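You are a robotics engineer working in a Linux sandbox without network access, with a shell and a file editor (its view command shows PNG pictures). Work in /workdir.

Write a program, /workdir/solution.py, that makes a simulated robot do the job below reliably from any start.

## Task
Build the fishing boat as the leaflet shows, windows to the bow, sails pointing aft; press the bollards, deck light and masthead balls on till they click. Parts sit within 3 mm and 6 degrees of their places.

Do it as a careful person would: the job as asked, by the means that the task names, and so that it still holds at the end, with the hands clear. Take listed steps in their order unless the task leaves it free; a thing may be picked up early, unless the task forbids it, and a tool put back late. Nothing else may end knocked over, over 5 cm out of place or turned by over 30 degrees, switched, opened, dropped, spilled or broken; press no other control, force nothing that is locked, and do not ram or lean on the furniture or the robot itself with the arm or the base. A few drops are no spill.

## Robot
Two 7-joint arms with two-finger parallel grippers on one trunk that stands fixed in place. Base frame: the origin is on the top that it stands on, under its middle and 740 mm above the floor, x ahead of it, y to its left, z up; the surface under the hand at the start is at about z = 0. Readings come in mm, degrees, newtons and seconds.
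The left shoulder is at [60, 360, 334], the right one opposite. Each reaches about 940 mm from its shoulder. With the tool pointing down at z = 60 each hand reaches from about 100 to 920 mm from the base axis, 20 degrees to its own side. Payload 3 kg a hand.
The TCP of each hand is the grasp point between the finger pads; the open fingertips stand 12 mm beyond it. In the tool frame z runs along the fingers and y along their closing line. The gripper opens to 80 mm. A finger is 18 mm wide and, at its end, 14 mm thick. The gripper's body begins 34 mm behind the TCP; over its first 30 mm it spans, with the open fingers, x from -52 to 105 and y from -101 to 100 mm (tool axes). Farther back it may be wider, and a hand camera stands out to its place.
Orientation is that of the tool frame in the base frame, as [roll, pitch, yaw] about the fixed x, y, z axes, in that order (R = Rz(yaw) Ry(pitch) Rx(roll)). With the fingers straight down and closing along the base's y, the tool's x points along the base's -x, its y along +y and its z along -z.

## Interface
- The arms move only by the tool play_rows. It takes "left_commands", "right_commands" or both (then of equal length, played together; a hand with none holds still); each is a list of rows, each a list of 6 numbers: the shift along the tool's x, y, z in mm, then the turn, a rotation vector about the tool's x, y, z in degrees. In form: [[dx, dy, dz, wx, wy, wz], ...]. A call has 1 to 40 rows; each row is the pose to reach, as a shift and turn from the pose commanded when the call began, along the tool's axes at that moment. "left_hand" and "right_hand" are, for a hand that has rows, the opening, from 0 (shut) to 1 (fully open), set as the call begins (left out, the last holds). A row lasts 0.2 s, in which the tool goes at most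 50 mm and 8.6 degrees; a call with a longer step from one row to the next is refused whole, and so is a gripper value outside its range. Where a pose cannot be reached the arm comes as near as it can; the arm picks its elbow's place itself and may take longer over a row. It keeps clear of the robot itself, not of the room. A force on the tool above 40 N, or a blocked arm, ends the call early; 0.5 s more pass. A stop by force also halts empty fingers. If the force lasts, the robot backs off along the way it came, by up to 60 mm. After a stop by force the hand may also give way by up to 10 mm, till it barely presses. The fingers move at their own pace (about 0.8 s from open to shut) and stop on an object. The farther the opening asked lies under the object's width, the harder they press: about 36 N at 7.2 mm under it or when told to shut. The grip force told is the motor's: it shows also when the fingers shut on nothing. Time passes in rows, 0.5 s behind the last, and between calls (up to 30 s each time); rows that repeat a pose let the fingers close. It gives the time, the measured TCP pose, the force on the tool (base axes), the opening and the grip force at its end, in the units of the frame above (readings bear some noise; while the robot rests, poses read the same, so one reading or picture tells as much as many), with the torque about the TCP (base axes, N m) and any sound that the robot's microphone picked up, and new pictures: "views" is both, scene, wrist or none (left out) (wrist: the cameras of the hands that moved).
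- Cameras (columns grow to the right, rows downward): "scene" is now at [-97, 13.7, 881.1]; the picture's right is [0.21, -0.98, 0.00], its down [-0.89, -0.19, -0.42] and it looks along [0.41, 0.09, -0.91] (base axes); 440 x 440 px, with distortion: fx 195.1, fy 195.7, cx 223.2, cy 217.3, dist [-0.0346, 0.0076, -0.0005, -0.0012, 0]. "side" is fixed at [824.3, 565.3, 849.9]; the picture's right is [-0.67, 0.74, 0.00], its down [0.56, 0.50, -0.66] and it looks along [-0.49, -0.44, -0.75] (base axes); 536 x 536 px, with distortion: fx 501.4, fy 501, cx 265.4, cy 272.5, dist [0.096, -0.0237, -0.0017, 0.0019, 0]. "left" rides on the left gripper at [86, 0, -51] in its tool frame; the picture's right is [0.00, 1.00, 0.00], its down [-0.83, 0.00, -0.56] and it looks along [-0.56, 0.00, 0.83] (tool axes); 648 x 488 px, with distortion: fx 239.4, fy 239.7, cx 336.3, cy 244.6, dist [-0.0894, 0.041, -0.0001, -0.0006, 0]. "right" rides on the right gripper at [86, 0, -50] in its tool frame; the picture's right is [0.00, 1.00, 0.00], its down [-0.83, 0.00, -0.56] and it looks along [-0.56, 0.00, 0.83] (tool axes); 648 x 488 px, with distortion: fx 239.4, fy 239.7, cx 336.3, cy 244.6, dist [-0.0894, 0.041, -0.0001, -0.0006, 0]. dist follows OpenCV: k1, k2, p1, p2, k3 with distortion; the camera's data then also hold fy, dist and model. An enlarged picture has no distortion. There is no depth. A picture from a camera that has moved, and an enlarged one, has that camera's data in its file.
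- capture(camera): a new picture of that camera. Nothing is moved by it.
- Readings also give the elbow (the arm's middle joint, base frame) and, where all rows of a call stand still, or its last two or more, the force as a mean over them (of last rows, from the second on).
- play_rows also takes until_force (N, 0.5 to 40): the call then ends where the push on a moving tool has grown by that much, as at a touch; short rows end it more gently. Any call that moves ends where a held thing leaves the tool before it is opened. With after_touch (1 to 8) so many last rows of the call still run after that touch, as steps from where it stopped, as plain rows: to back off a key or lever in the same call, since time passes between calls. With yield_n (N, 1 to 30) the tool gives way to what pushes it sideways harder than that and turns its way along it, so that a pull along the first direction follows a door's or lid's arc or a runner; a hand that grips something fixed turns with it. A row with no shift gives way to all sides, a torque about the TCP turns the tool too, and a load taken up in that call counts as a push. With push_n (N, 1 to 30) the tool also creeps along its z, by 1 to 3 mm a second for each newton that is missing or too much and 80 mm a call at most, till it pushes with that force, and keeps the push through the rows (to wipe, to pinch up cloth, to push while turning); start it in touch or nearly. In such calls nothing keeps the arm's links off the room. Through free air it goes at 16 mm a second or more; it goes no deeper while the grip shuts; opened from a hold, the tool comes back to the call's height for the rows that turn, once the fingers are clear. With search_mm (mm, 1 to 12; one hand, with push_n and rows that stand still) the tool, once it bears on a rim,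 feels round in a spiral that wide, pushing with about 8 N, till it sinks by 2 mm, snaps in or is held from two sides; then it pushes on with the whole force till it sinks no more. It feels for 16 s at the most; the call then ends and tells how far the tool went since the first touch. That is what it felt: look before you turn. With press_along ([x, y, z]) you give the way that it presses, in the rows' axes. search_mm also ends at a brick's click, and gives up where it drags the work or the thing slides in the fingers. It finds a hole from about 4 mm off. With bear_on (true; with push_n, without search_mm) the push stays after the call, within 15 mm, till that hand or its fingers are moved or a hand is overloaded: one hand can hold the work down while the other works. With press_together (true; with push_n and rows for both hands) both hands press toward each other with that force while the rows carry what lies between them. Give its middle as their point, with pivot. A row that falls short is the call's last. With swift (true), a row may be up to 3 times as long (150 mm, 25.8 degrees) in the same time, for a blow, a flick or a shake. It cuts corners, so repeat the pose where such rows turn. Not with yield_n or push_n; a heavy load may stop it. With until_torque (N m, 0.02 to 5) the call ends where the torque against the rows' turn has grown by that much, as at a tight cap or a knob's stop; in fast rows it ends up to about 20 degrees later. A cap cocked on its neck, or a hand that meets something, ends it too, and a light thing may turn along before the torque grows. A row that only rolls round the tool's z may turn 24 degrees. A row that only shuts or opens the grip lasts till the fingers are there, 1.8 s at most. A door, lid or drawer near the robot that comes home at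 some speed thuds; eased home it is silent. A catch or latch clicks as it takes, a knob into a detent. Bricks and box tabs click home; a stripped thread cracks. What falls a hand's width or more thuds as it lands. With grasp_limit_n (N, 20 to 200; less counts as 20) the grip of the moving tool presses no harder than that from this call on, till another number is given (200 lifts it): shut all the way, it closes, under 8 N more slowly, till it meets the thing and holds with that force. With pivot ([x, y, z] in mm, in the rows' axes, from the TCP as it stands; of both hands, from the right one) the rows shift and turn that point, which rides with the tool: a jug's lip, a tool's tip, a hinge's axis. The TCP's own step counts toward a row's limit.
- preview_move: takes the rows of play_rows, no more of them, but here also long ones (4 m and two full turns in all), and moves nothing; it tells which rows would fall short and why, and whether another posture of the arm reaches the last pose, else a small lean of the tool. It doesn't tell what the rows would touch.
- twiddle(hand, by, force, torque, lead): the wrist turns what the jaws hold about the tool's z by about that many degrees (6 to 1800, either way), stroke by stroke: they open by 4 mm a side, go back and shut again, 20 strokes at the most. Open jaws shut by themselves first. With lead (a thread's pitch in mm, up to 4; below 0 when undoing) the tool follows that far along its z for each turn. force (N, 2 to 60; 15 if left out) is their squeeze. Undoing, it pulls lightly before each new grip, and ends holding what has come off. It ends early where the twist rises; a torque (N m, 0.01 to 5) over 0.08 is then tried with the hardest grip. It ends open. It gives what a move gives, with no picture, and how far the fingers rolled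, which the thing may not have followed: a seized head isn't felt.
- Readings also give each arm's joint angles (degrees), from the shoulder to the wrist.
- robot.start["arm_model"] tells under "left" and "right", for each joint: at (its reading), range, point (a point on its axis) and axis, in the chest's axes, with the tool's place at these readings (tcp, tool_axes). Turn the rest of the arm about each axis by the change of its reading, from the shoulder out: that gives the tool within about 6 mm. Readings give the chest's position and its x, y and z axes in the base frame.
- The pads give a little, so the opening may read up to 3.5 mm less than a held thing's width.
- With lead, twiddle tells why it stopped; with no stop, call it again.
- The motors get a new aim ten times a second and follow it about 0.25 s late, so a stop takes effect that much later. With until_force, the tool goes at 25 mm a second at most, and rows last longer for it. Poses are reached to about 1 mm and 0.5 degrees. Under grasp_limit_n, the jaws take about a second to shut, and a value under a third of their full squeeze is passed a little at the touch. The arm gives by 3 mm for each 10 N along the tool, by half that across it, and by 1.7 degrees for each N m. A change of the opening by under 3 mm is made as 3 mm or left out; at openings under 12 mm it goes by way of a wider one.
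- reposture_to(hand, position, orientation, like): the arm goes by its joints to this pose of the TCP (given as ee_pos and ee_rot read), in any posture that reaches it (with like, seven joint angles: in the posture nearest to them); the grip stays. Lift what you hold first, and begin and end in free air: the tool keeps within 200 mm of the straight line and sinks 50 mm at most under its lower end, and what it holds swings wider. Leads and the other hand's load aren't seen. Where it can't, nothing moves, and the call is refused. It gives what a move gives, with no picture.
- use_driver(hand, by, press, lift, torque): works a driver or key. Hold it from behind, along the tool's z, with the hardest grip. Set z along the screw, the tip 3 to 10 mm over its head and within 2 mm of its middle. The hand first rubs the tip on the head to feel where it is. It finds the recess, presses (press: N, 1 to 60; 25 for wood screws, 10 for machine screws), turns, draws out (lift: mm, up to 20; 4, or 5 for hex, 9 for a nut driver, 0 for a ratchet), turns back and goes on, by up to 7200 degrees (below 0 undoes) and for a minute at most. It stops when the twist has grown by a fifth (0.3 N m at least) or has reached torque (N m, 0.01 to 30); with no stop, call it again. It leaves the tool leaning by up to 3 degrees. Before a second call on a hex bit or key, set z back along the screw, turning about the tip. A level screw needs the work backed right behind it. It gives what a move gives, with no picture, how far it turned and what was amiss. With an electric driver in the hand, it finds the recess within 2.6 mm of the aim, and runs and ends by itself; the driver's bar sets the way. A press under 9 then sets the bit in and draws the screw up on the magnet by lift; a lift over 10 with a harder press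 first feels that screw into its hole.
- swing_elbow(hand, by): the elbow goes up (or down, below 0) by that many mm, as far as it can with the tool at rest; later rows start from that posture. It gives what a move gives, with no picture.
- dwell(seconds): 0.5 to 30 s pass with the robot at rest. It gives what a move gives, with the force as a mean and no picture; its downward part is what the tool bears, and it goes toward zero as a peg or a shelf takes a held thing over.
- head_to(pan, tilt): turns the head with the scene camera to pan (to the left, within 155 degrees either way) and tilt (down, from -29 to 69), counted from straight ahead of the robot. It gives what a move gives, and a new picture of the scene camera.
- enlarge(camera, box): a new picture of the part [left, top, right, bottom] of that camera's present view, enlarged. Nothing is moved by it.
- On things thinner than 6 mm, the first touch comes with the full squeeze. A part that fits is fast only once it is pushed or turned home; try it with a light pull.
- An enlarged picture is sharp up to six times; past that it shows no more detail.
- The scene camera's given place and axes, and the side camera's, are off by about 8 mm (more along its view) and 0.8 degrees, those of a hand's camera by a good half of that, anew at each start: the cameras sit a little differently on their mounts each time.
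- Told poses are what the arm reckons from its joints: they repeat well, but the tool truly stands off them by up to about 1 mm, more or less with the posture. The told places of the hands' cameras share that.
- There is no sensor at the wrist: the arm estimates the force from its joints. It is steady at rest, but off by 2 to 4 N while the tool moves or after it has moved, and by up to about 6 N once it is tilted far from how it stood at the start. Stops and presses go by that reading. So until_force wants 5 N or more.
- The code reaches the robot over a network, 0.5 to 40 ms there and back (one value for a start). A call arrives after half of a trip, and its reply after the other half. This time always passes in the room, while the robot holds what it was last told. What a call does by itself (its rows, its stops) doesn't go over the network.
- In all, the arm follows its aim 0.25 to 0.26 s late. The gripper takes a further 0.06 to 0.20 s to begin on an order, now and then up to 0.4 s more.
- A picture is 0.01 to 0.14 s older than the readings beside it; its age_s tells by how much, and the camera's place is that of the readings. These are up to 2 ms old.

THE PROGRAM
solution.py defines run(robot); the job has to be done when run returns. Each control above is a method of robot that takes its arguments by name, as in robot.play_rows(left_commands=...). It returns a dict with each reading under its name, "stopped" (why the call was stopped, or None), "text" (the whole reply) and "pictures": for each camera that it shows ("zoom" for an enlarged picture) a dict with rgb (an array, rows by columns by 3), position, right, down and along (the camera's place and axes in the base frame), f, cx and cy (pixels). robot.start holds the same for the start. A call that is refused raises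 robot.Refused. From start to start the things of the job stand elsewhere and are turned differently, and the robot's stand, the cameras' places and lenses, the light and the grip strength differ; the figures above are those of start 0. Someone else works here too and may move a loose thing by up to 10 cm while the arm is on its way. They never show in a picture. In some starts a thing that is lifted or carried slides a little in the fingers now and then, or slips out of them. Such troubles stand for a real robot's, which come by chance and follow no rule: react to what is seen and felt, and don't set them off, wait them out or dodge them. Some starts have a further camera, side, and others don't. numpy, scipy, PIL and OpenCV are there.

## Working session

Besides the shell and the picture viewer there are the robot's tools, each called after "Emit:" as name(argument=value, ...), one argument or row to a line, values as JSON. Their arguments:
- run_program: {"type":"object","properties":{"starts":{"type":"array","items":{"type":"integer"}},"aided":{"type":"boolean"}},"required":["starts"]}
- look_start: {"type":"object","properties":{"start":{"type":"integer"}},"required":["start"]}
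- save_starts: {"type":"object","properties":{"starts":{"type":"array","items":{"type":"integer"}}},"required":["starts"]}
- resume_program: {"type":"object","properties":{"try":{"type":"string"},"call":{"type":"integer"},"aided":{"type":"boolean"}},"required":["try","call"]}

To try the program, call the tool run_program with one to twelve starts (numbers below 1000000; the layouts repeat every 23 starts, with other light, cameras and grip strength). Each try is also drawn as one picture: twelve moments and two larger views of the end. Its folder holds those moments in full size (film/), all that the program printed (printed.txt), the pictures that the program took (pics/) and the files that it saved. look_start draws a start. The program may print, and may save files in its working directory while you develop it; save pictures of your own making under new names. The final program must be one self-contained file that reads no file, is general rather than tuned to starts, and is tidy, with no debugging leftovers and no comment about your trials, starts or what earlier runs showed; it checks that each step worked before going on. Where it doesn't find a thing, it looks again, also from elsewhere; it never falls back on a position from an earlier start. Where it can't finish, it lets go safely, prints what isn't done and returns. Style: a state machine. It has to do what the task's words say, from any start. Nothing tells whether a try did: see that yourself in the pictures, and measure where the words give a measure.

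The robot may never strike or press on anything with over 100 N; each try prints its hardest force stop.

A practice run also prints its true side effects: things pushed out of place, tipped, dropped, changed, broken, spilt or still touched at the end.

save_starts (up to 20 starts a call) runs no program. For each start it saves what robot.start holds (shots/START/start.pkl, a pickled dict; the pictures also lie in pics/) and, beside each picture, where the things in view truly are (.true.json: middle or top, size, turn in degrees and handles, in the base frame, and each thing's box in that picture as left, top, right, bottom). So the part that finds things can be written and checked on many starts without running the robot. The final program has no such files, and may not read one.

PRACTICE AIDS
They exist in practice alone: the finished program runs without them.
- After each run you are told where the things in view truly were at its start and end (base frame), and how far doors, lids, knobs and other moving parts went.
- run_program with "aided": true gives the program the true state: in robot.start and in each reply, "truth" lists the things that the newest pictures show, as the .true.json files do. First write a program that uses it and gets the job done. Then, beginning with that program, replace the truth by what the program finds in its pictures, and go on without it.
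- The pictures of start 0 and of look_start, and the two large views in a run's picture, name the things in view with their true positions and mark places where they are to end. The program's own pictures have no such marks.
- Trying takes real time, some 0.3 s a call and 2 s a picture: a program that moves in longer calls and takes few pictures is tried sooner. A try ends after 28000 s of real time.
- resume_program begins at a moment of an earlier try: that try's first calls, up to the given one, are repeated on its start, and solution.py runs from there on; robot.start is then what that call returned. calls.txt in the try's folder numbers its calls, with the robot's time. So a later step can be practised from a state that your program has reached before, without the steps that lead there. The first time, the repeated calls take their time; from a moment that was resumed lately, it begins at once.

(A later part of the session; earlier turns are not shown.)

```bash
cd /workdir && python3 - <<'E'
import sys; sys.path.insert(0,'dev'); from ed import *
sub('g_plan.py','''def awkwardness(arm, q):''','''def hand_bottoms(poses, openings):
    """How low the hand reaches at the tool poses, its margin included."""
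    centres = hand_centres(poses, np.broadcast_to(openings, len(poses)))
    return np.min(centres[..., 2] - HAND["radius"] - HAND["room"], 1)


def letting_go(poses, widths, aside):
    """Tool poses for letting go of a part, raised where the hand would meet the table; and what each costs."""
    drops = np.maximum(0.5 - hand_bottoms(poses, widths + RELEASE_PLAY), 0)
    useless = (slant(poses) > 95) | (np.abs(poses[:, 2, 1]) > 0.3) | (drops > 12 * aside)
    return raised(poses, drops), np.where(useless, np.inf, drops ** 2 / 6)


def awkwardness(arm, q):''')
sub('g_plan.py','''    bottoms = hand_centres(aims @ askew @ tilted, found["opening"])[..., 2] - HAND["radius"] - HAND["room"]
    aims = raised(aims, np.maximum(carry(like, kind.shape.corners)[:, 2].min() + 1 - bottoms.min(1), 0))
''','''    floor = carry(like, kind.shape.corners)[:, 2].min()
    aims = raised(aims, np.maximum(floor + 1 - hand_bottoms(aims @ askew @ tilted, found["opening"]), 0))
''')
sub('g_plan.py','''        poses = targets.poses @ hold["grip"]
        costs = np.where((slant(poses) > 95) | (np.abs(poses[:, 2, 1]) > 0.3), np.inf, targets.costs)
''','''        poses, costs = letting_go(targets.poses @ hold["grip"], hold["width"], targets.aside)
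        costs += targets.costs
''')
sub('g_plan.py','''        rests = [rest @ turn for rest, _ in rests if lean_of(rest) < 112
''','''        rests = [rest @ turn for rest, _ in rests if lean_of(rest) < 112 or min(lean_of(rest), lean_of(part.pose)) > 150
''')
sub('g_plan.py','''    def rough_picks(self, part):
        """Picks that are good enough to set a part aside, in groups; they are bred from random ones."""''','''    def rough_picks(self, part, targets):
        """Picks that are good enough to set a part aside on those targets, in groups; bred from random ones."""''')
sub('g_plan.py','''        return [found[k:k + 30] for k in range(0, len(found), 30)]
''','''        outlook = np.full(len(found), np.inf)
        for k in np.unique(targets.poses[:, 2].round(1) + 0.0, axis=0, return_index=True)[1]:
            costs = letting_go(targets.poses[k] @ found["grip"], found["width"], True)[1]
            outlook = np.minimum(outlook, found["cost"] + costs + targets.costs[k])
        found = found[np.argsort(outlook)[:np.isfinite(outlook).sum()]]
        return [found[k:k + 30] for k in range(0, len(found), 30)]
''')
sub('g_plan.py','''        groups, targets = self.rough_picks(part), self.free_spots(part, bare)
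''','''        targets = self.free_spots(part, bare)
        groups = self.rough_picks(part, targets)
''')
sub('g_plan.py','''        transfer = self.transfer(part, self.free_spots(part, bare), self.rough_picks(part))
''','''        targets = self.free_spots(part, bare)
        transfer = self.transfer(part, targets, self.rough_picks(part, targets))
''')
sub('j_builder.py','''        return self.transfer.targets.poses[self.transfer.place.index]
''','''        return self.transfer.place.pose @ inverse(self.transfer.hold["grip"])
''')
sub('j_builder.py','''itertools.product((0, 2, 4, 8, 12) if targets.aside else (0, 2, 4), idles)''','''itertools.product((0, 2, 4), idles)''')
sub('j_builder.py','''self.planner.hand_room(transfer.targets.poses[[index]] @ grip, transfer.targets.heights[index],''','''self.planner.hand_room((self.target @ grip)[None], transfer.targets.heights[index],''')
s=open('dev/s2.py').read()
s=s.replace("bare=b.scout.cells[b.scout.bare]\n","bare=b.scout.cells[b.scout.bare]; T=b.planner.free_spots(p,bare)\n").replace("rough_picks(p)","rough_picks(p,T)").replace("'G',8","'G',0")
open('dev/s2.py','w').write(s)
E
(timeout 250 python3 dev/s2.py "38_164:699:orange sail" 55 55 > /tmp/a.txt & timeout 250 python3 dev/s2.py "38_165:926:cabin roof" > /tmp/b.txt; wait; cat /tmp/a.txt /tmp/b.txt); bash dev/seg.sh 38_175 340 385 "==|transfer|measure_grip|rows|BLOCK" | head -50
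```

```text
sides [(51, 109), (51, 289)] square 0 rough 65
spots [[350.0, -380.0], [350.0, -270.0], [450.0, -330.0], [450.0, -220.0], [450.0, -110.0]] 120
[0]   transfer: ASIDE orange sail right cost 21.0 (pick 7.9 place 13.1) w51/80 grip [-17.2  -7.5  70.5][-1, -7, 0, -5, 0, -7] tilt 95 slant 4/7 q [ 45.  28.   3. 119.   4.  31. -72.] -> [ 24.  11.  -3
[0]   transfer: NONE 0.0s
[0]   transfer: ASIDE orange sail right cost 24.6 (pick 7.9 place 16.7) w51/80 grip [-17.2  -7.5  70.5][-1, -7, 0, -5, 0, -7] tilt 95 slant 4/7 q [ 45.  28.   3. 119.   4.  31. -72.] -> [  -8.    9.  
[0]   transfer: NONE 0.0s
[0]   transfer: ASIDE orange sail right cost 28.0 (pick 7.9 place 20.1) w51/80 grip [-17.2  -7.5  70.5][-1, -7, 0, -5, 0, -7] tilt 95 slant 4/7 q [ 45.  28.   3. 119.   4.  31. -72.] -> [ 41.   9. -24
[0]   transfer: NONE 0.0s
[0]   transfer: ASIDE orange sail left cost 31.4 (pick 8.1 place 22.6) w51/80 grip [-17.2  -7.4  69.9][1, 8, 0, 5, 0, -5] tilt 92 slant 2/5 q [ 36.  15.  -1. 141.  -1.  26. -29.] -> [ 65.  40.  -2.  9
[0]   transfer: NONE 0.0s
[0]   transfer: ASIDE orange sail left cost 34.7 (pick 8.1 place 25.9) w51/80 grip [-17.2  -7.4  69.9][1, 8, 0, 5, 0, -5] tilt 92 slant 2/5 q [ 36.  15.  -1. 141.  -1.  26. -29.] -> [  65.   45.   -2.
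[0]   transfer: NONE 0.0s
[0]   transfer: ASIDE orange sail right cost 38.2 (pick 7.9 place 30.3) w51/80 grip [-17.2  -7.5  70.5][-1, -7, 0, -5, 0, -7] tilt 95 slant 4/7 q [ 45.  28.   3. 119.   4.  31. -72.] -> [ -50.   13.  
[0]   transfer: NONE 0.0s
[0]   transfer: ASIDE orange sail right cost 42.2 (pick 7.9 place 34.3) w51/80 grip [-17.2  -7.5  70.5][-1, -7, 0, -5, 0, -7] tilt 95 slant 4/7 q [ 45.  28.   3. 119.   4.  31. -72.] -> [  2.   8.   5
[0]   transfer: NONE 0.0s
sides [(58, 99), (58, 279), (46, 9), (46, 189)] square 66 rough 460
spots [[330.0, -260.0], [400.0, -170.0], [410.0, -60.0], [420.0, 50.0], [610.0, 300.0]] 1620
[0]   transfer: ASIDE cabin roof left cost 21.0 (pick 4.9 place 16.1) w58/72 grip [-6.7 -0.  -0.4][0, 0, 0, -3, 0, -1] tilt 156 slant 7/66 q [ 47.  10. -12. 152.  20.  12. -64.] -> [ 67.  57.  -8.  72
[0]   transfer: NONE 16.4s
[0]   transfer: ASIDE cabin roof left cost 22.6 (pick 1.7 place 20.9) w58/70 grip [-2.1 -0.   0.7][0, 0, 0, 1, 0, 0] tilt 161 slant 1/0 q [ 35.  11.  -3. 148.   3.  22. -51.] -> [ 58.  33.  -0. 109.  
[0]   transfer: NONE 7.5s
[0]   transfer: ASIDE cabin roof left cost 24.4 (pick 4.9 place 19.5) w58/72 grip [-6.7 -0.  -0.4][0, 0, 0, -3, 0, -1] tilt 156 slant 7/66 q [ 47.  10. -12. 152.  20.  12. -64.] -> [ 47.  49.  -0.  85
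[0]   transfer: NONE 14.9s
[0]   transfer: ASIDE cabin roof right cost 26.1 (pick 2.4 place 22.7) w58/72 grip [-3.6 -0.  -1.6][0, 0, 0, -4, 0, 0] tilt 161 slant 4/37 q [ 48.  32.   4. 111.   1.  41. -49.] -> [ 46.  29.  -2. 115
[0]   transfer: NONE 7.5s
[0]   transfer: ASIDE cabin roof left cost 27.6 (pick 1.7 place 25.9) w58/70 grip [-2.1 -0.   0.7][0, 0, 0, 1, 0, 0] tilt 161 slant 1/0 q [ 35.  11.  -3. 148.   3.  22. -51.] -> [ 58.  33.  -0. 109.  
[0]   transfer: NONE 6.7s
[0]   transfer: ASIDE cabin roof right cost 29.4 (pick 2.4 place 26.0) w58/72 grip [-3.6 -0.  -1.6][0, 0, 0, -4, 0, 0] tilt 161 slant 4/37 q [ 48.  32.   4. 111.   1.  41. -49.] -> [ 20.   9.   3. 149
[0]   transfer: NONE 6.1s
[0]   transfer: ASIDE cabin roof left cost 30.8 (pick 1.7 place 29.1) w58/70 grip [-2.1 -0.   0.7][0, 0, 0, 1, 0, 0] tilt 161 slant 1/0 q [ 35.  11.  -3. 148.   3.  22. -51.] -> [ 40.  15.   1. 142.  
[0]   transfer: NONE 8.1s
[341] == search cabin roof t=493 m318
[341] == plan cabin roof t=493 m318
[341] transfer: NONE
[341] transfer: ASIDE cabin roof left cost 26.1 (pick 9.6 place 15.9) w58/80 grip [-7.1 0 1.3][0, 0, 0, 5, 0, 30] tilt 154 slant 7/64 q [ -5. 9. 30. 153. 8. 20. -94.] -> [ 68.
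[341] transfer: right cost 11.7 (pick 5.8 place 5.8) w58/70 grip [-3.9 0 10. ] tilt 75 slant 15/75 q [ 26. 13. -2. 139. -2. 43. -185.] -> [ 40. 50. 41. 90. -36. 130. 2.] z 130
[341] == approach cabin roof t=493 m318
[346] l rows1 [0. 0 0. 0 0. 0.] left_hand=1.0 -> [427.6, 174.8, 90.4] F [-1.1, -1.8, -0.4] w 79.8 0
[349] == take cabin roof t=531 m318
[350] l rows4 [ 4.3 1.2 39.5 0.2 -0.1 0.1] uf=10 -> [428.0, 174.0, 50.8] F [-1.5, -0.8, 2.4] w 79.8 0
[352] l rows7 [ 3.8 0.8 34.5 -0.3 0.1 0.4] uf=10 -> [427.5, 173.0, 16.0] F [0, -1.3, -0.2] w 79.8 0
[354] l rows1 [0. 0 0. 0 0. 0.] left_hand=0 -> [427.5, 173.0, 16.1] F [0.3, -1.2, -0.1] w 58.0 25.3
[355] l rows7 [ -7. -1.2 -74.2 0 0. 0 ] -> [428.4, 175.4, 90.4] F [-0.1, -0.2, -0.3] w 58.0 25.1
[355] == carry cabin roof t=541 m318
[358] measure_grip: [0, 0, 0, 0, 0, 0] share 0.07 0.35 part (453.10 -193.84 97.50 | yaw 166.6 lean 90.2)
[358] == set_aside cabin roof t=544 m318
[359] l rows14 [-60.8 0.3 29.9 -0.1 0.2 -0.2] uf=8 -> [455.1, -193.2, 44.5] F [-3.3, -2.6, -0.8] w 57.7 24.7 stopped in row 14 (left hand): the force on the tool changed by as
[360] l rows11 [-14.4 -0.4 6.3 0 -0.1 0.1] uf=6 -> [455.3, -193.5, 43.4] F [-3.9, -2.2, 0.1] w 57.7 24.6 stopped in row 4 (left hand): the force on the tool changed by as much
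[360] BLOCKED something lies where the part was to be set down
[360] == recover cabin roof t=550 m318
[361] l rows6 [ 55.2 0 -26.4 0 0. 0 ] -> [455.0, -192.6, 104.7] F [-1.2, 0.4, -1.2] w 57.7 24.5
[361] == search cabin roof t=552 m318
[361] == plan cabin roof t=552 m318
[361] == carry cabin roof t=552 m318
[362] == set_aside cabin roof t=553 m318
[363] l rows14 [-60.8 -0.5 29.1 -0.1 0.1 0.1] uf=8 -> [433.9, -223.9, 43.4] F [-1.8, -1.7, -0.4] w 57.7 23.9 stopped in row 14 (left hand): the force on the tool changed by as
[364] l rows10 [-12.8 -0.3 7.1 0 0.1 0 ] uf=6 -> [433.9, -223.6, 43.4] F [-2.3, -1.9, 0] w 57.7 24.9 stopped in row 4 (left hand): the force on the tool changed by as much as 
[364] BLOCKED something lies where the part was to be set down
[364] == recover cabin roof t=558 m318
[365] l rows6 [ 54.7 0 -26.5 0 0. 0 ] -> [434.2, -222.6, 104.0] F [-4.0, -2.3, -0.2] w 57.7 24.3
[365] == search cabin roof t=560 m318
[365] == plan cabin roof t=560 m318
[365] == carry cabin roof t=560 m318
[366] == set_aside cabin roof t=561 m318
[367] l rows14 [-61.3 -0.3 29.7 0 0.1 0 ] uf=8 -> [454.6, -203.3, 43.2] F [-1.0, -2.5, 1.0] w 57.7 24.0 stopped in row 14 (left hand): the force on the tool changed by as much
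[368] l rows10 [-13. -0.2 6.2 0 0.1 0.1] uf=6 -> [454.6, -203.4, 43.1] F [-1.2, -1.7, 3.0] w 57.7 24.2 stopped in row 3 (left hand): the force on the tool changed by as much a
[368] BLOCKED something lies where the part was to be set down
[368] == recover cabin roof t=566 m318
[369] l rows6 [ 55.6 0 -26.9 0 0. 0 ] -> [454.2, -202.8, 104.9] F [-1.7, -2.0, 1.7] w 57.5 24.7
[369] == search cabin roof t=568 m318
[369] == plan cabin roof t=568 m318
[369] == carry cabin roof t=568 m318
[373] == set_aside cabin roof t=575 m318
[374] l rows14 [-61.3 0 30. -0.1 0 0 ] uf=8 -> [433.0, -225.3, 43.3] F [0.9, 0, 0] w 57.7 24.6 stopped in row 14 (left hand): the force on the tool changed by as much as was a
[375] l rows10 [-13.4 0.3 5.5 -0.2 0 0 ] uf=6 -> [432.9, -225.1, 43.3] F [0.1, -0.8, 0.2] w 57.7 25.3 stopped in row 3 (left hand): the force on the tool changed by as much as
[375] BLOCKED something lies where the part was to be set down
[375] == recover cabin roof t=580 m318
[376] l rows6 [ 55.7 0 -26.8 0 0. 0 ] -> [432.7, -224.6, 105.7] F [-0.2, -0.3, -1.7] w 57.5 24.1
[376] == search cabin roof t=582 m318
[376] == plan cabin roof t=582 m318
[376] == carry cabin roof t=582 m318
```

```bash
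cd /workdir && python3 - <<'E'
import sys; sys.path.insert(0,'dev'); from ed import *
sub('g_plan.py','''* (abs(rise) > 0.06)''','''* (abs(rise) > (0.06 if length > 3 else 0.15))''')
sub('j_builder.py','''        if gap(part.pose, self.target) > 6:
            raise Trouble("something lies where the part was to be set down")
''','''        if gap(part.pose, self.target) > 6:
            if self.setbacks:
                return State.PUT_DOWN
            raise Trouble("something lies where the part was to be set down")
''')
sub('j_builder.py','''        hand.let_go(self.transfer.hold["width"] + PICK_PLAY, part.pose)
''','''        hand.let_go(self.transfer.hold["width"] + PICK_PLAY, part.pose)
        self.scout.tumbled.add(part.kind)
''')
E
python3 - <<E
import json
L=[json.loads(l) for l in open('/workdir/runs/038_start165/snaps.jsonl')]
print([(d['call'],len(d['done'])) for d in L if 330<d['call']<430])
E
(timeout 550 python3 dev/s1.py "38_164:699:orange sail" "38_182:659:white sail" "38_165:926:white sail" > /tmp/a.txt &  timeout 550 python3 dev/s1.py "38_165:400:cabin roof" >/tmp/b.txt; wait; cat /tmp/a.txt /tmp/b.txt)
```

```text
[(347, 8), (363, 8), (363, 8), (392, 9), (392, 9), (422, 10), (422, 10)]
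38_164:699:orange sail (423.70 -32.52 7.98 | yaw 19.1 lean 90.0) shove r [62. 62.] c8 z22 | aside 16 13s
38_182:659:white sail (353.05 236.76 24.02 | yaw 116.2 lean 100.4) (ways 1 hand 0/324) 6s
38_165:926:white sail (225.02 589.67 50.47 | yaw -162.3 lean 129.0) aside 26 10s
38_165:400:cabin roof (433.69 121.01 14.76 | yaw -80.5 lean 161.5) aside 21 34s
```

```bash
cd /workdir && cat > dev/s3.py <<'E'
# s3.py seed0 seed1 names(comma) : random dropped poses; is there a way?
import os; exec(open('/workdir/dev/s1.py').read().rsplit("\nif __name__",1)[0])
RUNS=[f'{int(d.split("/")[-1][:3])}_{d.split("start")[-1]}' for d in sorted(glob.glob('/workdir/runs/03[68]_start*'))]
def case(seed,names):
    rng=np.random.default_rng(seed); n=RUNS[seed%len(RUNS)]; name=rng.choice(names); s=next(s for s in STEPS if s.name==name)
    b=load(n); W=b.world; b.cramped={}
    for e in STEPS[:STEPS.index(s)]: W.parts[e].put(W.hull.pose@frame(e.seat),W.hull); b.todo.remove(e)
    p=W.parts[s]; home=p.pose[:3,3]*[1,1,0]; seat=carry(W.hull.pose,s.seat)*[1,1,0]; lift=rng.random()<0.55
    for k in range(999):
        at=home+(0 if lift else rng.uniform(0.2,1))*(seat-home)+np.r_[rng.normal(0,(55 if s.racked else 30)+k/5,2),0]
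        rests=s.kind.rests[:2] if 'sail' in name else s.kind.rests[:1] if s.kind is MAST else s.kind.rests
        pose=frame(at,rng.uniform(0,360))@rests[rng.integers(len(rests))][0]; pts=carry(pose,p.shape.surface(4))
        if W.clearance(pts,10,[p]).min()>2.5 and W.on_table(pts).all() and not screened(4000*UP,pts,W.screens([p])).any(): break
    p.put(pose); return n,b,s
if __name__=='__main__':
    seeds=range(int(A[0]),int(A[1])) if ',' not in A[0] else [int(x) for x in A[0].split(',') if x]
    for seed in seeds:
        n,b,s=case(seed,A[2].split(',')); p=b.world.parts[s]; P=p.pose; ok,trail,m=solve(b,s)
        _print('ok  ' if ok else 'FAIL',seed,n,s.name,carry(P,p.shape.middle)[:2].round(),'lean %.0f'%lean_of(P),m,flush=True)
        if not ok: os.makedirs('/tmp/f',exist_ok=True); cv2.imwrite(f'/tmp/f/{seed}.png',plan_view(b,f'{seed} {s.name}',[(p.shape,q,(200,0,200)) for q in trail[:-1]],0.4))
E
export OMP_NUM_THREADS=1 OPENBLAS_NUM_THREADS=1; rm -rf /tmp/f; (timeout 560 python3 dev/s3.py 0 30 "orange sail,white sail" > /tmp/a.txt & timeout 560 python3 dev/s3.py 30 60 "orange sail,white sail" >/tmp/b.txt; wait; cat /tmp/a.txt /tmp/b.txt | grep -c ^ok;  cat /tmp/a.txt /tmp/b.txt | grep -E "FAIL|shove|Err" | cut -c1-200)
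```

```text
55
FAIL 4 36_125 white sail [189. 349.] lean 90 (ways 5 hand 0/3240) 2s
FAIL 7 36_133 white sail [99. 98.] lean 90 (ways 7 hand 0/4212) 3s
FAIL 22 38_179 white sail [179. 395.] lean 90 (ways 1 hand 0/324) 2s
FAIL 27 36_120 orange sail [190. 381.] lean 90 (ways 5 hand 0/3240) 3s
FAIL 31 36_133 white sail [164. 414.] lean 90 (ways 2 hand 0/972) 2s
```

```bash
cd /workdir && cat > dev/fsheet.py <<'E'
import cv2,glob,numpy as np,sys
ims=[cv2.imread(f) for f in sorted(glob.glob('/tmp/f/*.png'))][:12]; c=min(len(ims),4 if len(ims)>6 else 3)
while len(ims)%c: ims.append(0*ims[0]+255)
cv2.imwrite('/workdir/v/a.png',np.vstack([np.hstack(ims[i:i+c]) for i in range(0,len(ims),c)]))
E
python3 dev/fsheet.py
```

```text
(no output)
```

View /workdir/v/a.png

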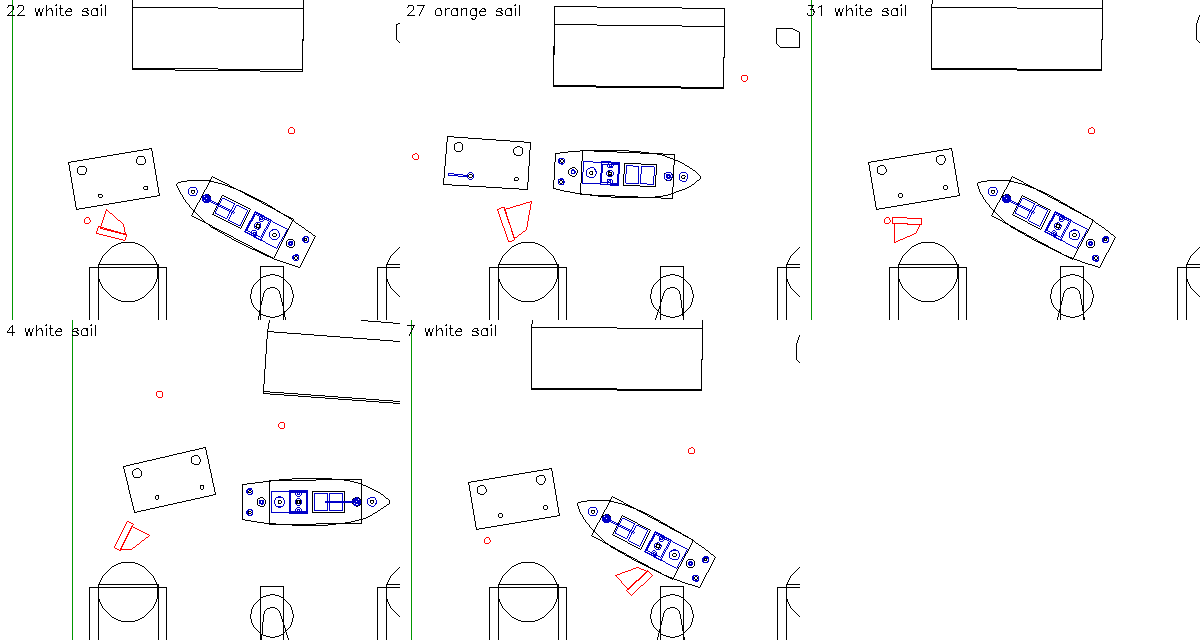

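```bash
cd /workdir && export OMP_NUM_THREADS=1 OPENBLAS_NUM_THREADS=1; rm -rf /tmp/f; N="winch drum,orange fish load,deckhouse,smokestack,wheelhouse,cabin roof,cabin roof,deck light,fore mast,aft mast,mast collar"; (timeout 1700 python3 dev/s3.py 100 160 "$N" > /tmp/a.txt 2>&1 & timeout 1700 python3 dev/s3.py 160 220 "$N" >/tmp/b.txt 2>&1; wait; cat /tmp/a.txt /tmp/b.txt | grep -c ^ok;  cat /tmp/a.txt /tmp/b.txt | grep -E "FAIL|shove|Err|[0-9]{3}s|[6-9][0-9]s" | cut -c1-200)
```

```text
Still running in the background as job /tmp/bash_jobs.1000/fe8b2945f33d (pid 10316).
```

```bash
cd /workdir && grep -n "FORCED" runs/038_start176/log.txt | head -2; awk '/FORCED DROP winch/{f=1} f' runs/038_start176/log.txt | grep -E "examine: winch|identify|measure_fitted|find_again|==  ?(plan|appr)" | cut -c1-140 | head -44; sed -n '/^PALETTE/,/^}/p' src/c_vision.py; cat dev/n18.py | cut -c1-200
```

```text
293:[98] FORCED DROP winch drum (245.62 -31.53 112.39 | yaw 110.1 lean 0.5)
[104]   measure_fitted: 1 cover 0.89 share 0.26 off [0.01, -0.04, -0.01] [0.0, 0.0, 0.0] 0.3s
[107]   measure_fitted: 1 cover 0.93 share 0.20 off [0.04, 0.05, -0.01] [-0.0, -0.0, -0.0] 0.2s
[110]   measure_fitted: 1 cover 0.94 share 0.22 off [0.1, -0.13, -0.0] [0.0, 0.0, -0.0] 0.2s
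[113]   measure_fitted: 1 cover 0.88 share 0.23 off [-0.02, 0.11, -0.0] [-0.0, 0.0, -0.0] 0.2s
[116]   measure_fitted: 1 cover 0.95 share 0.20 off [0.0, 0.03, 0.01] [0.0, 0.0, 0.0] 0.2s
[119]   measure_fitted: 1 cover 0.94 share 0.17 off [-0.04, 0.01, 0.01] [-0.0, 0.0, -0.0] 0.2s
[122]   measure_fitted: 1 cover 0.86 share 0.27 off [-0.02, -0.05, 0.01] [0.0, -0.0, 0.0] 0.2s
[133]   measure_fitted: 1 cover 0.95 share 0.23 off [-0.0, -0.08, -0.01] [0.0, -0.0, -0.0] 0.2s
[141]   measure_fitted: 1 cover 0.92 share 0.28 off [-0.0, -0.17, -0.04] [0.0, -0.0, 0.0] 0.2s
[142]   examine: winch drum (245.16 -27.00 73.00 | yaw 117.1 lean 90.0) cover 0.47 share 0.86 2.6s
[142]   identify: [236.7  -9.8  74. ] r11  2.6s
[142] == plan winch drum t=248 m332
[142] == approach winch drum t=248 m332
[146]   examine: winch drum (230.75 -12.65 73.00 | yaw 105.4 lean 90.0) cover 0.34 share 0.26 0.3s
[146]   find_again: None 0.3s
[149]   measure_fitted: 1 cover 0.95 share 0.20 off [0.08, 0.0, 0.03] [-0.0, 0.0, 0.0] 0.2s
[152]   measure_fitted: 1 cover 0.95 share 0.20 off [0.02, -0.03, 0.01] [0.0, 0.0, -0.0] 0.2s
[153]   examine: winch drum (232.66 -23.71 62.00 | yaw 0.0 lean 0.0) cover 0.28 share 0.20 0.2s
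[153]   identify: [236.4  -9.3  74. ] r7 STRANGER 0.3s
[156]   measure_fitted: 1 cover 0.95 share 0.29 off [-0.04, -0.05, -0.01] [0.0, -0.0, 0.0] 0.2s
[159]   measure_fitted: 1 cover 0.94 share 0.23 off [-0.01, 0.07, 0.03] [-0.0, 0.0, -0.0] 0.2s
[162]   measure_fitted: 1 cover 0.94 share 0.25 off [0.03, -0.13, -0.01] [0.0, 0.0, 0.0] 0.3s
[165]   measure_fitted: 1 cover 0.94 share 0.18 off [0.0, -0.04, -0.02] [0.0, -0.0, 0.0] 0.2s
[168]   measure_fitted: 1 cover 0.95 share 0.24 off [0.02, -0.03, 0.0] [0.0, -0.0, -0.0] 0.2s
[171]   measure_fitted: 1 cover 0.90 share 0.25 off [-0.01, -0.05, -0.04] [0.0, -0.0, -0.0] 0.2s
[178]   measure_fitted: 1 cover 0.95 share 0.19 off [-0.01, -0.05, -0.02] [0.0, -0.0, -0.0] 0.2s
[181]   measure_fitted: 1 cover 0.95 share 0.20 off [0.04, -0.07, -0.03] [0.0, 0.0, -0.0] 0.2s
[187]   measure_fitted: 1 cover 0.95 share 0.27 off [0.02, -0.04, 0.02] [0.0, 0.0, -0.0] 0.2s
[205]   measure_fitted: 1 cover 0.87 share 0.18 off [-0.03, -0.03, -0.07] [0.0, -0.0, 0.0] 0.2s
[211]   measure_fitted: 1 cover 0.94 share 0.13 off [0.04, 0.11, 0.02] [-0.0, 0.0, 0.0] 0.2s
[222]   identify: [ 662.5 -407.7   12. ] r46 STRANGER 0.9s
[223]   identify: [ 623.9 -299.4   12. ] r21 STRANGER 0.4s
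[230]   measure_fitted: 1 cover 0.94 share 0.23 off [-0.02, -0.02, -0.03] [0.0, -0.0, -0.0] 0.2s
[240]   measure_fitted: 1 cover 0.82 share 0.16 off [0.0, -0.05, -0.02] [0.0, 0.0, -0.0] 0.3s
[241]   identify: [722.5 295.3  12. ] r6 STRANGER 0.1s
[247]   measure_fitted: 1 cover 0.85 share 0.32 off [-0.0, 0.05, -0.05] [-0.0, 0.0, -0.0] 0.2s
[248]   examine: winch drum (231.43 -36.25 62.00 | yaw -0.0 lean 0.0) cover 0.32 share 0.25 0.3s
[248]   identify: [241.7 -24.3  74. ] r10 STRANGER 0.4s
[255]   measure_fitted: 1 cover 0.96 share 0.24 off [0.09, 0.08, 0.06] [-0.0, 0.0, -0.0] 0.2s
[260]   identify: [ 656.  -425.7   12. ] r58 STRANGER 0.9s
[264]   identify: [ -22.5 -473.    12. ] r18 STRANGER 0.1s
[265]   identify: [ -56.8 -473.9   12. ] r9 STRANGER 0.1s
[269]   identify: [ 640.8 -453.6   12. ] r29 STRANGER 0.7s
[285]   measure_fitted: 1 cover 0.87 share 0.18 off [0.01, 0.08, -0.08] [-0.0, 0.0, -0.0] 0.2s
PALETTE = {
    "table": [(58, 142, 0.08, 0.37, 0.12, 0.8)],
    "red": [(345, 11, 0.45, 1, 0.12, 1)],
    "orange": [(11, 23, 0.55, 1, 0.12, 1), (11, 29, 0.72, 1, 0.12, 1), (11, 29, 0.55, 1, 0.8, 1)],
    "gold": [(31, 60, 0.5, 1, 0.1, 1)],
    "wood": [(12, 50, 0.25, 1, 0.08, 1)],
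    "moss": [(106, 145, 0.3, 1, 0.06, 0.55)],
    "green": [(112, 145, 0.42, 1, 0.1, 1)],
    "teal": [(150, 195, 0.35, 1, 0.06, 1)],
    "blue": [(200, 250, 0.4, 1, 0.08, 1)],
    "white": [(160, 58, 0, 0.36, 0.3, 1), (0, 359.9, 0, 0.08, 0.3, 1)],
    "black": [(0, 359.9, 0, 1, 0, 0.11), (160, 58, 0, 0.3, 0, 0.38), (0, 359.9, 0, 0.1, 0, 0.38)],
}
# n18.py RUN:call... : raw looks
exec(open('/workdir/dev/ev.py').read())
ims=[]
for a in A:
    run,c=a.split(':'); e=at(run,int(c)); b,h,v=stage(e)
    im=cv2.cvtColor(np.clip(v.rgb,0,255).astype(np.uint8),cv2.COLOR_RGB2BGR)
    im=cv2.resize(im,(440,330)); cv2.putText(im,f'{a} {e["caller"][-2]}',(3,14),0,.5,(255,255,0),1); ims.append(im)
sheet(ims,min(3,len(ims)))
```

```bash
cd /workdir && python3 dev/n18.py 38_176:104 38_176:110 38_176:142 38_176:146 38_176:153 38_176:248
```

```text
(no output)
```

View /workdir/v/a.png

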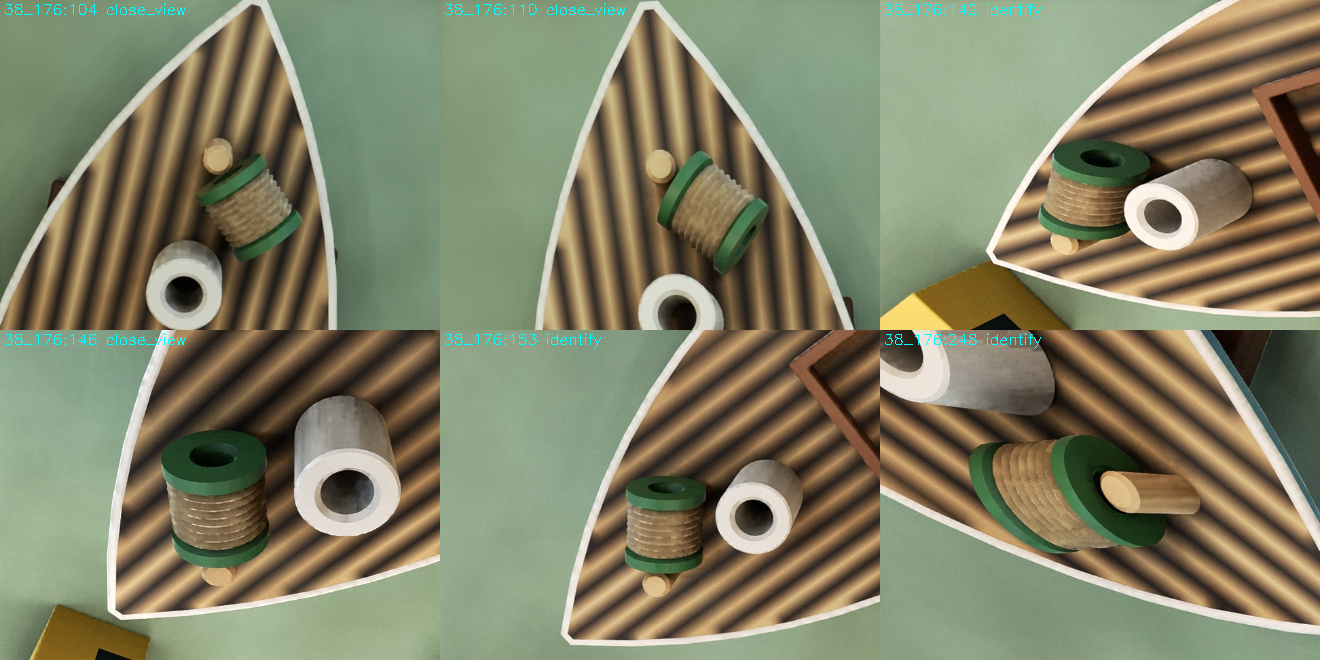

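```bash
cd /workdir; sed -n '/^def sweep/,$p' src/c_vision.py; sed -n '/    def mask/,/^    def [a-z]*(self/p' src/c_vision.py | head -22; sed -n '/^def search/,/^def /p' src/c_vision.py; cat /tmp/a.txt /tmp/b.txt | wc -l
```

```text
def sweep(view, shape, colours, poses, reach, allowed=None):
    """Slides each pose over the table to where its silhouette has the colours and its surroundings have not.

    allowed(points) tells which points count. Returns (score, pose) for each, the best first; 1 is a perfect match.
    """
    cell = min(shape.radius / 22, (shape.high - shape.low).min() / 6)
    middle = carry(poses[0], shape.middle)

    def cast(points):
        """Along the rays to the level of the middle, in cells from it."""
        rays = points.reshape(-1, 3) - view.eye
        return (view.eye + rays * (middle[2] - view.eye[2]) / np.minimum(rays[:, 2:], -1) - middle)[:, :2] / cell

    half = min(int(max(np.abs(cast(carry(pose, shape.corners))).max() for pose in poses)) + 6, 120)
    far = math.ceil(reach / cell)
    steps = span(half + far, 1) * cell
    points = middle + grid(steps, steps, [0.0])
    coloured = view.sample(view.mask(*colours), points) & (allowed(points) if allowed else True)
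    coloured[coloured] = view.shows(points[coloured], view.screens)
    image = coloured.reshape(len(steps), -1)
    found = []
    for pose in poses:
        inside = np.zeros((2 * half + 1, 2 * half + 1), np.uint8)
        for rings in shape.solids:
            corners = np.round(8 * (cast(carry(pose, rings))[:, ::-1] + half)).astype(np.int32)
            cv2.fillConvexPoly(inside, cv2.convexHull(corners), 1, shift=3)
        around = cv2.dilate(inside, cv2.getStructuringElement(cv2.MORPH_ELLIPSE, (9, 9))) - inside
        template = inside / max(inside.sum(), 1) - around / max(around.sum(), 1)
        scores = cv2.matchTemplate(image.astype(np.float32), template.astype(np.float32), cv2.TM_CCORR)
        best = np.array(np.unravel_index(scores.argmax(), scores.shape))
        found.append((float(scores.max()), shifted(pose, [*((best - far) * cell), 0])))
    return sorted(found, key=lambda match: -match[0])


def nearness(shifts, rate):
    """Odds for a search that fall with the length of each shift."""
    return 1 / (1 + rate * np.linalg.norm(shifts, axis=1))


def search(view, shape, poses, shifts, odds=1.0):
    """The pose, out of `poses` each moved by each of `shifts`, whose edges match the picture best.

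    odds: by how much to weigh the match of each pose (rows) and shift (columns).
    """
    scores, to_camera = np.zeros((len(poses), len(shifts))), inverse(view.pose)
    for k, pose in enumerate(poses):
        sight = Sight(view, shape, to_camera @ pose, 400)
        points = carry(to_camera @ pose, sight.points)[:, None]
        for some in np.array_split(np.arange(len(shifts)), 1 + len(shifts) // 600) if len(points) >= 10 else ():
            strength = view.contrast(view.pixels(points + shifts[some] @ to_camera[:3, :3].T), sight.normals, 2.0)
            scores[k, some] = (strength / (strength + 3 * FAINT_EDGE)).sum(0) / (len(points) + 10)
    best, shift = np.unravel_index(np.argmax((scores + 1e-6) * odds), scores.shape)
    return shifted(poses[best], shifts[shift]) if scores.any() else poses[len(poses) // 2]


def fit(pairs, relatives, spread, widths=(8, 5, 3, 2, 2), start=None):
    """Adjusts parameters until shapes lie on the pictures' edges.

    pairs: (view, shape); relatives(x): each shape's pose in its camera's axes; spread: how far from zero each
    parameter is expected. Returns the parameters and the share of edge points that were found in place.
    """
    spread = np.asarray(spread, float)
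    x = np.zeros(len(spread)) if start is None else np.array(start, float)
    share = 0.0
    for width in widths:
        sights = [Sight(view, shape, relative) for (view, shape), relative in zip(pairs, relatives(x))]
        used = [k for k, sight in enumerate(sights) if len(sight.points)]
        if sum(len(sight.points) for sight in sights) < 12:
            return x, 0.0
        offset, clear = (np.concatenate(c) for c in zip(*(sights[k].edges(width) for k in used)))

        def moved(y):
            poses = relatives(y)
            return np.concatenate([np.sum((sights[k].at(poses[k]) - sights[k].pixels) * sights[k].normals, 1)
                                   for k in used])

        slope = np.stack([moved(x + step) / 0.01 for step in 0.01 * np.eye(len(x))], 1)
        change = np.zeros(len(x))
        for _ in range(5):
            miss = offset - slope @ change
            weight = 0.05 * clear / (1 + (miss / (0.4 * width)) ** 2) ** 2
            change = np.linalg.solve((slope.T * weight) @ slope + np.diag(spread ** -2),
                                     (slope.T * weight) @ offset - x / spread ** 2)
        x = x + change
        share = float(np.mean((np.abs(offset - slope @ change) < 1.3) * clear))
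    return x, share


def refine(views, shape, pose, spread, widths=(8, 5, 3, 2, 2), about=(0, 0, 0)):
    """Fits a shape's pose to the views; spread: shift along, and turn about, the base axes at `about`."""
    pivot = frame(carry(pose, about))

    def moved(x):
        return pivot @ nudge(x) @ inverse(pivot) @ pose

    x, share = fit([(view, shape) for view in views],
                   lambda y: [inverse(view.pose) @ moved(y) for view in views],
                   np.maximum(spread, 1e-3), widths)
    return moved(x), share

    def mask(self, *colours):
        """Which pixels have one of these colours."""
        hue, saturation, brightness = self._hsv[..., 0], self._hsv[..., 1], np.minimum(self._hsv[..., 2], 1)
        for colour in set(colours) - set(self._masks):
            self._masks[colour] = np.any([
                ((hue - first) % 360 <= (last - first) % 360) & (saturation >= pale) & (saturation <= rich)
                & (brightness >= dark) & (brightness <= light)
                for first, last, pale, rich, dark, light in PALETTE[colour]], 0)
        return np.any([self._masks[colour] for colour in colours], 0)

    @property
    def eye(self):
def search(view, shape, poses, shifts, odds=1.0):
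    """The pose, out of `poses` each moved by each of `shifts`, whose edges match the picture best.

    odds: by how much to weigh the match of each pose (rows) and shift (columns).
    """
    scores, to_camera = np.zeros((len(poses), len(shifts))), inverse(view.pose)
    for k, pose in enumerate(poses):
        sight = Sight(view, shape, to_camera @ pose, 400)
        points = carry(to_camera @ pose, sight.points)[:, None]
        for some in np.array_split(np.arange(len(shifts)), 1 + len(shifts) // 600) if len(points) >= 10 else ():
            strength = view.contrast(view.pixels(points + shifts[some] @ to_camera[:3, :3].T), sight.normals, 2.0)
            scores[k, some] = (strength / (strength + 3 * FAINT_EDGE)).sum(0) / (len(points) + 10)
    best, shift = np.unravel_index(np.argmax((scores + 1e-6) * odds), scores.shape)
    return shifted(poses[best], shifts[shift]) if scores.any() else poses[len(poses) // 2]


def fit(pairs, relatives, spread, widths=(8, 5, 3, 2, 2), start=None):
52
```

```bash
cd /workdir && cat > dev/n22.py <<'E'
exec(open('/workdir/dev/ev.py').read())
for c in (104,110,122,142,146,153,205,248):
    e=at('38_176',c); b,h,v=stage(e); W=b.world; p=W.parts[STEPS[0]]; v.screens=W.screens([p]); out=[]
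    for cols in (('moss','wood','black'),('moss',)):
        WINCH.colours=cols; r=examine(v,WINCH,np.array([238,-12,74.]),12,WINCH.rests,62.0,True); m=carry(r.pose,WINCH.shape.middle)
        out.append(f'{m.round()} lean {lean_of(r.pose):.0f} cover {r.cover:.2f} share {r.share:.2f}')
    _print(c,' | '.join(out))
E
python3 dev/n22.py
```

```text
104 [232. -18.  73.] lean 90 cover 0.34 share 0.23 | [239. -17.  73.] lean 90 cover 0.25 share 0.26
110 [232. -24.  73.] lean 0 cover 0.29 share 0.22 | [235.  -6.  73.] lean 0 cover 0.00 share 0.00
122 [243. -12.  73.] lean 0 cover 0.26 share 0.21 | [237. -17.  73.] lean 0 cover 0.00 share 0.00
142 [241. -17.  73.] lean 90 cover 0.46 share 0.86 | [241. -17.  73.] lean 90 cover 0.36 share 0.86
146 [232. -24.  73.] lean 90 cover 0.34 share 0.26 | [240. -17.  73.] lean 90 cover 0.41 share 0.84
153 [233. -22.  73.] lean 90 cover 0.35 share 0.29 | [240. -17.  73.] lean 90 cover 0.32 share 0.85
205 [241. -17.  73.] lean 90 cover 0.47 share 0.86 | [241. -17.  73.] lean 90 cover 0.39 share 0.86
248 [237.   4.  73.] lean 0 cover 0.48 share 0.27 | [239. -17.  73.] lean 90 cover 0.34 share 0.84
```

```bash
cd /workdir && cat > dev/n23.py <<'E'
exec(open('/workdir/dev/ev.py').read())
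ims=[]
for run in runs('37','38'):
    for e in [e for e in looks(run) if e['state']=='approach' and e['step']=='fore mast' and 'close_view' in e['caller']][:1]:
        b,h,v=stage(e); W=b.world; p=W.parts[FORE_MAST]
        if p.pose is None: continue
        m=carry(p.pose,grid([-2,0,2],[-2,0,2],np.arange(35,125,2.))); r=carry(W.rack.pose,grid(span(95,4),span(50,4),[11.4])); r=r[v.shows(r,W.screens([W.rack]),4)]
        q=lambda P:np.percentile(v.sample(v._hsv,P)*[1,100,100],[10,50,90],axis=0).T.round().astype(int).tolist()
        _print(run,'mast',q(m),'rack',q(r))
        ims.append(cv2.resize(cv2.cvtColor(np.clip(v.rgb,0,255).astype(np.uint8),cv2.COLOR_RGB2BGR),(240,180)))
sheet(ims[:12],6)
E
python3 dev/n23.py
```

```text
37_144 mast [[33, 35, 37], [43, 48, 56], [38, 46, 51]] rack [[24, 26, 28], [50, 53, 56], [30, 42, 49]]
37_146 mast [[34, 38, 39], [31, 35, 41], [68, 78, 82]] rack [[23, 24, 26], [58, 63, 65], [37, 42, 48]]
37_147 mast [[35, 38, 40], [33, 37, 42], [71, 78, 82]] rack [[23, 25, 26], [61, 65, 68], [36, 43, 49]]
37_149 mast [[33, 36, 39], [35, 41, 48], [60, 69, 74]] rack [[24, 25, 27], [56, 62, 68], [30, 42, 52]]
37_150 mast [[32, 36, 39], [36, 42, 50], [61, 71, 82]] rack [[24, 25, 27], [57, 62, 66], [39, 46, 53]]
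37_154 mast [[31, 32, 34], [51, 55, 60], [47, 57, 62]] rack [[23, 25, 26], [53, 64, 71], [29, 42, 49]]
37_155 mast [[32, 36, 41], [29, 40, 46], [62, 72, 86]] rack [[24, 25, 27], [53, 56, 59], [40, 47, 53]]
37_157 mast [[34, 39, 40], [32, 35, 43], [79, 87, 90]] rack [[23, 25, 26], [58, 62, 64], [40, 47, 53]]
37_160 mast [[31, 35, 38], [43, 48, 52], [64, 72, 79]] rack [[24, 26, 27], [53, 59, 65], [35, 45, 55]]
38_161 mast [[31, 36, 38], [37, 41, 51], [56, 69, 75]] rack [[23, 24, 26], [53, 60, 64], [35, 41, 46]]
38_162 mast [[34, 37, 39], [33, 38, 46], [71, 81, 86]] rack [[23, 25, 26], [61, 66, 70], [33, 43, 52]]
38_163 mast [[32, 34, 37], [44, 50, 55], [40, 46, 50]] rack [[24, 26, 28], [50, 52, 56], [29, 42, 49]]
38_164 mast [[33, 36, 38], [39, 43, 47], [56, 61, 67]] rack [[24, 25, 26], [55, 60, 64], [31, 40, 47]]
38_165 mast [[33, 35, 38], [43, 49, 53], [55, 62, 68]] rack [[24, 26, 28], [54, 61, 65], [35, 42, 52]]
38_166 mast [[34, 37, 39], [33, 38, 44], [67, 79, 85]] rack [[23, 25, 27], [57, 62, 68], [31, 43, 54]]
38_171 mast [[32, 34, 38], [40, 45, 49], [42, 47, 52]] rack [[25, 26, 29], [49, 52, 57], [31, 43, 54]]
38_174 mast [[34, 38, 41], [32, 38, 45], [64, 75, 80]] rack [[24, 25, 27], [57, 63, 65], [38, 46, 51]]
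38_179 mast [[36, 40, 43], [28, 31, 41], [62, 71, 76]] rack [[24, 25, 26], [59, 62, 65], [36, 42, 46]]
38_182 mast [[35, 38, 41], [30, 35, 42], [62, 70, 75]] rack [[24, 25, 27], [55, 61, 64], [39, 46, 51]]
```

View /workdir/v/a.png

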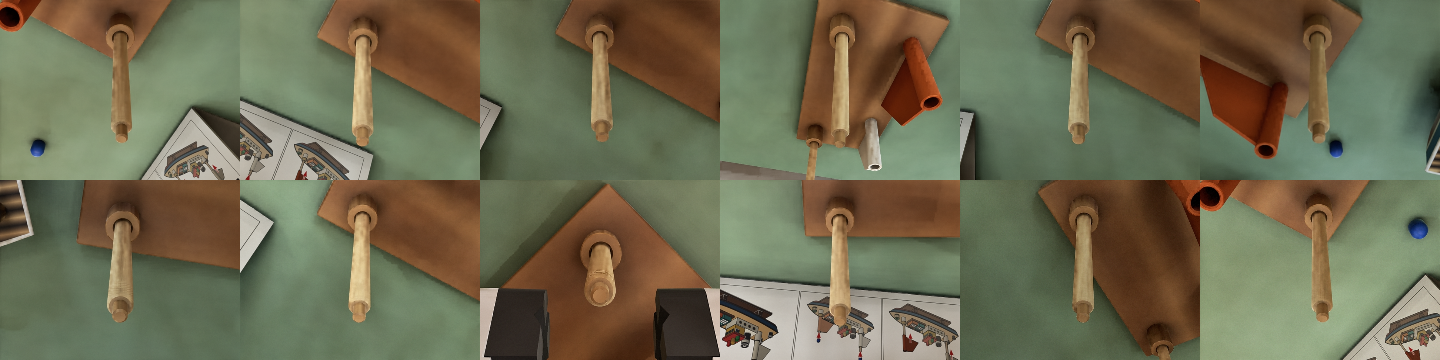

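```bash
cd /workdir && python3 - <<'E'
import sys; sys.path.insert(0,'dev'); from ed import *
sub('c_vision.py','''    "moss":''','''    "pine": [(29.5, 52, 0.22, 1, 0.08, 1)],
    "moss":''')
sub('d_kit.py','''("wood", "black"), widths=(10,)''','''("pine", "black"), widths=(10,)''')
sub('i_scout.py','''    best, pixel, sightings = None, view.project(point), []
''','''    best, pixel, sightings = None, view.project(point), []
    blends = floor > 0 and "wood" in kind.colours       # on the boat or the rack, only its main colour stands out
''')
sub('i_scout.py','''        sighting = settle(view, kind, sweep(view, kind.shape, kind.colours, poses, reach), 4)
''','''        matches = sweep(view, kind.shape, kind.colours[:1] if blends else kind.colours, poses, reach)
        sighting = settle(view, kind, [(cover * (1 + blends), pose) for cover, pose in matches], 4)
''')
E
sed -i "s/for cols in (('moss','wood','black'),('moss',)):/for cols in (('moss','wood','black'),):/" dev/n22.py; python3 dev/n22.py; cat /tmp/a.txt /tmp/b.txt | grep -c ^ok;  cat /tmp/a.txt /tmp/b.txt | grep -E "FAIL|shove|Err|[0-9]{3}s|[6-9][0-9]s" | cut -c1-200
```

```text
104 [240. -18.  73.] lean 90 cover 0.50 share 0.81
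110 [240. -18.  73.] lean 90 cover 0.48 share 0.83
122 [240. -18.  73.] lean 90 cover 0.50 share 0.82
142 [241. -17.  73.] lean 90 cover 0.72 share 0.86
146 [240. -17.  73.] lean 90 cover 0.82 share 0.84
153 [240. -17.  73.] lean 90 cover 0.64 share 0.85
205 [241. -17.  73.] lean 90 cover 0.79 share 0.86
248 [239. -17.  73.] lean 90 cover 0.68 share 0.84
71
ok   104 36_21 deck light [ 227. -143.] lean 180 aside 31 60s
ok   107 36_96 orange fish load [ 494. -121.] lean 180 aside 32 146s
ok   109 38_162 cabin roof [193.  64.] lean 162 aside 24 139s
ok   116 38_175 deckhouse [175. -77.] lean 180 aside 28 80s
ok   119 38_182 wheelhouse [ 175. -101.] lean 180 aside 33 182s
ok   121 36_116 deckhouse [  90. -181.] lean 180 aside 27 94s
ok   176 36_21 deckhouse [ 307. -330.] lean 90 aside 25 81s
ok   180 38_161 deckhouse [168. -70.] lean 180 aside 29 182s
ok   188 38_175 wheelhouse [190. -80.] lean 180 aside 31 156s
ok   189 38_176 wheelhouse [ 257. -186.] lean 180 aside 22 73s
ok   196 36_125 deckhouse [ 384. -601.] lean 90 aside 22 69s
```

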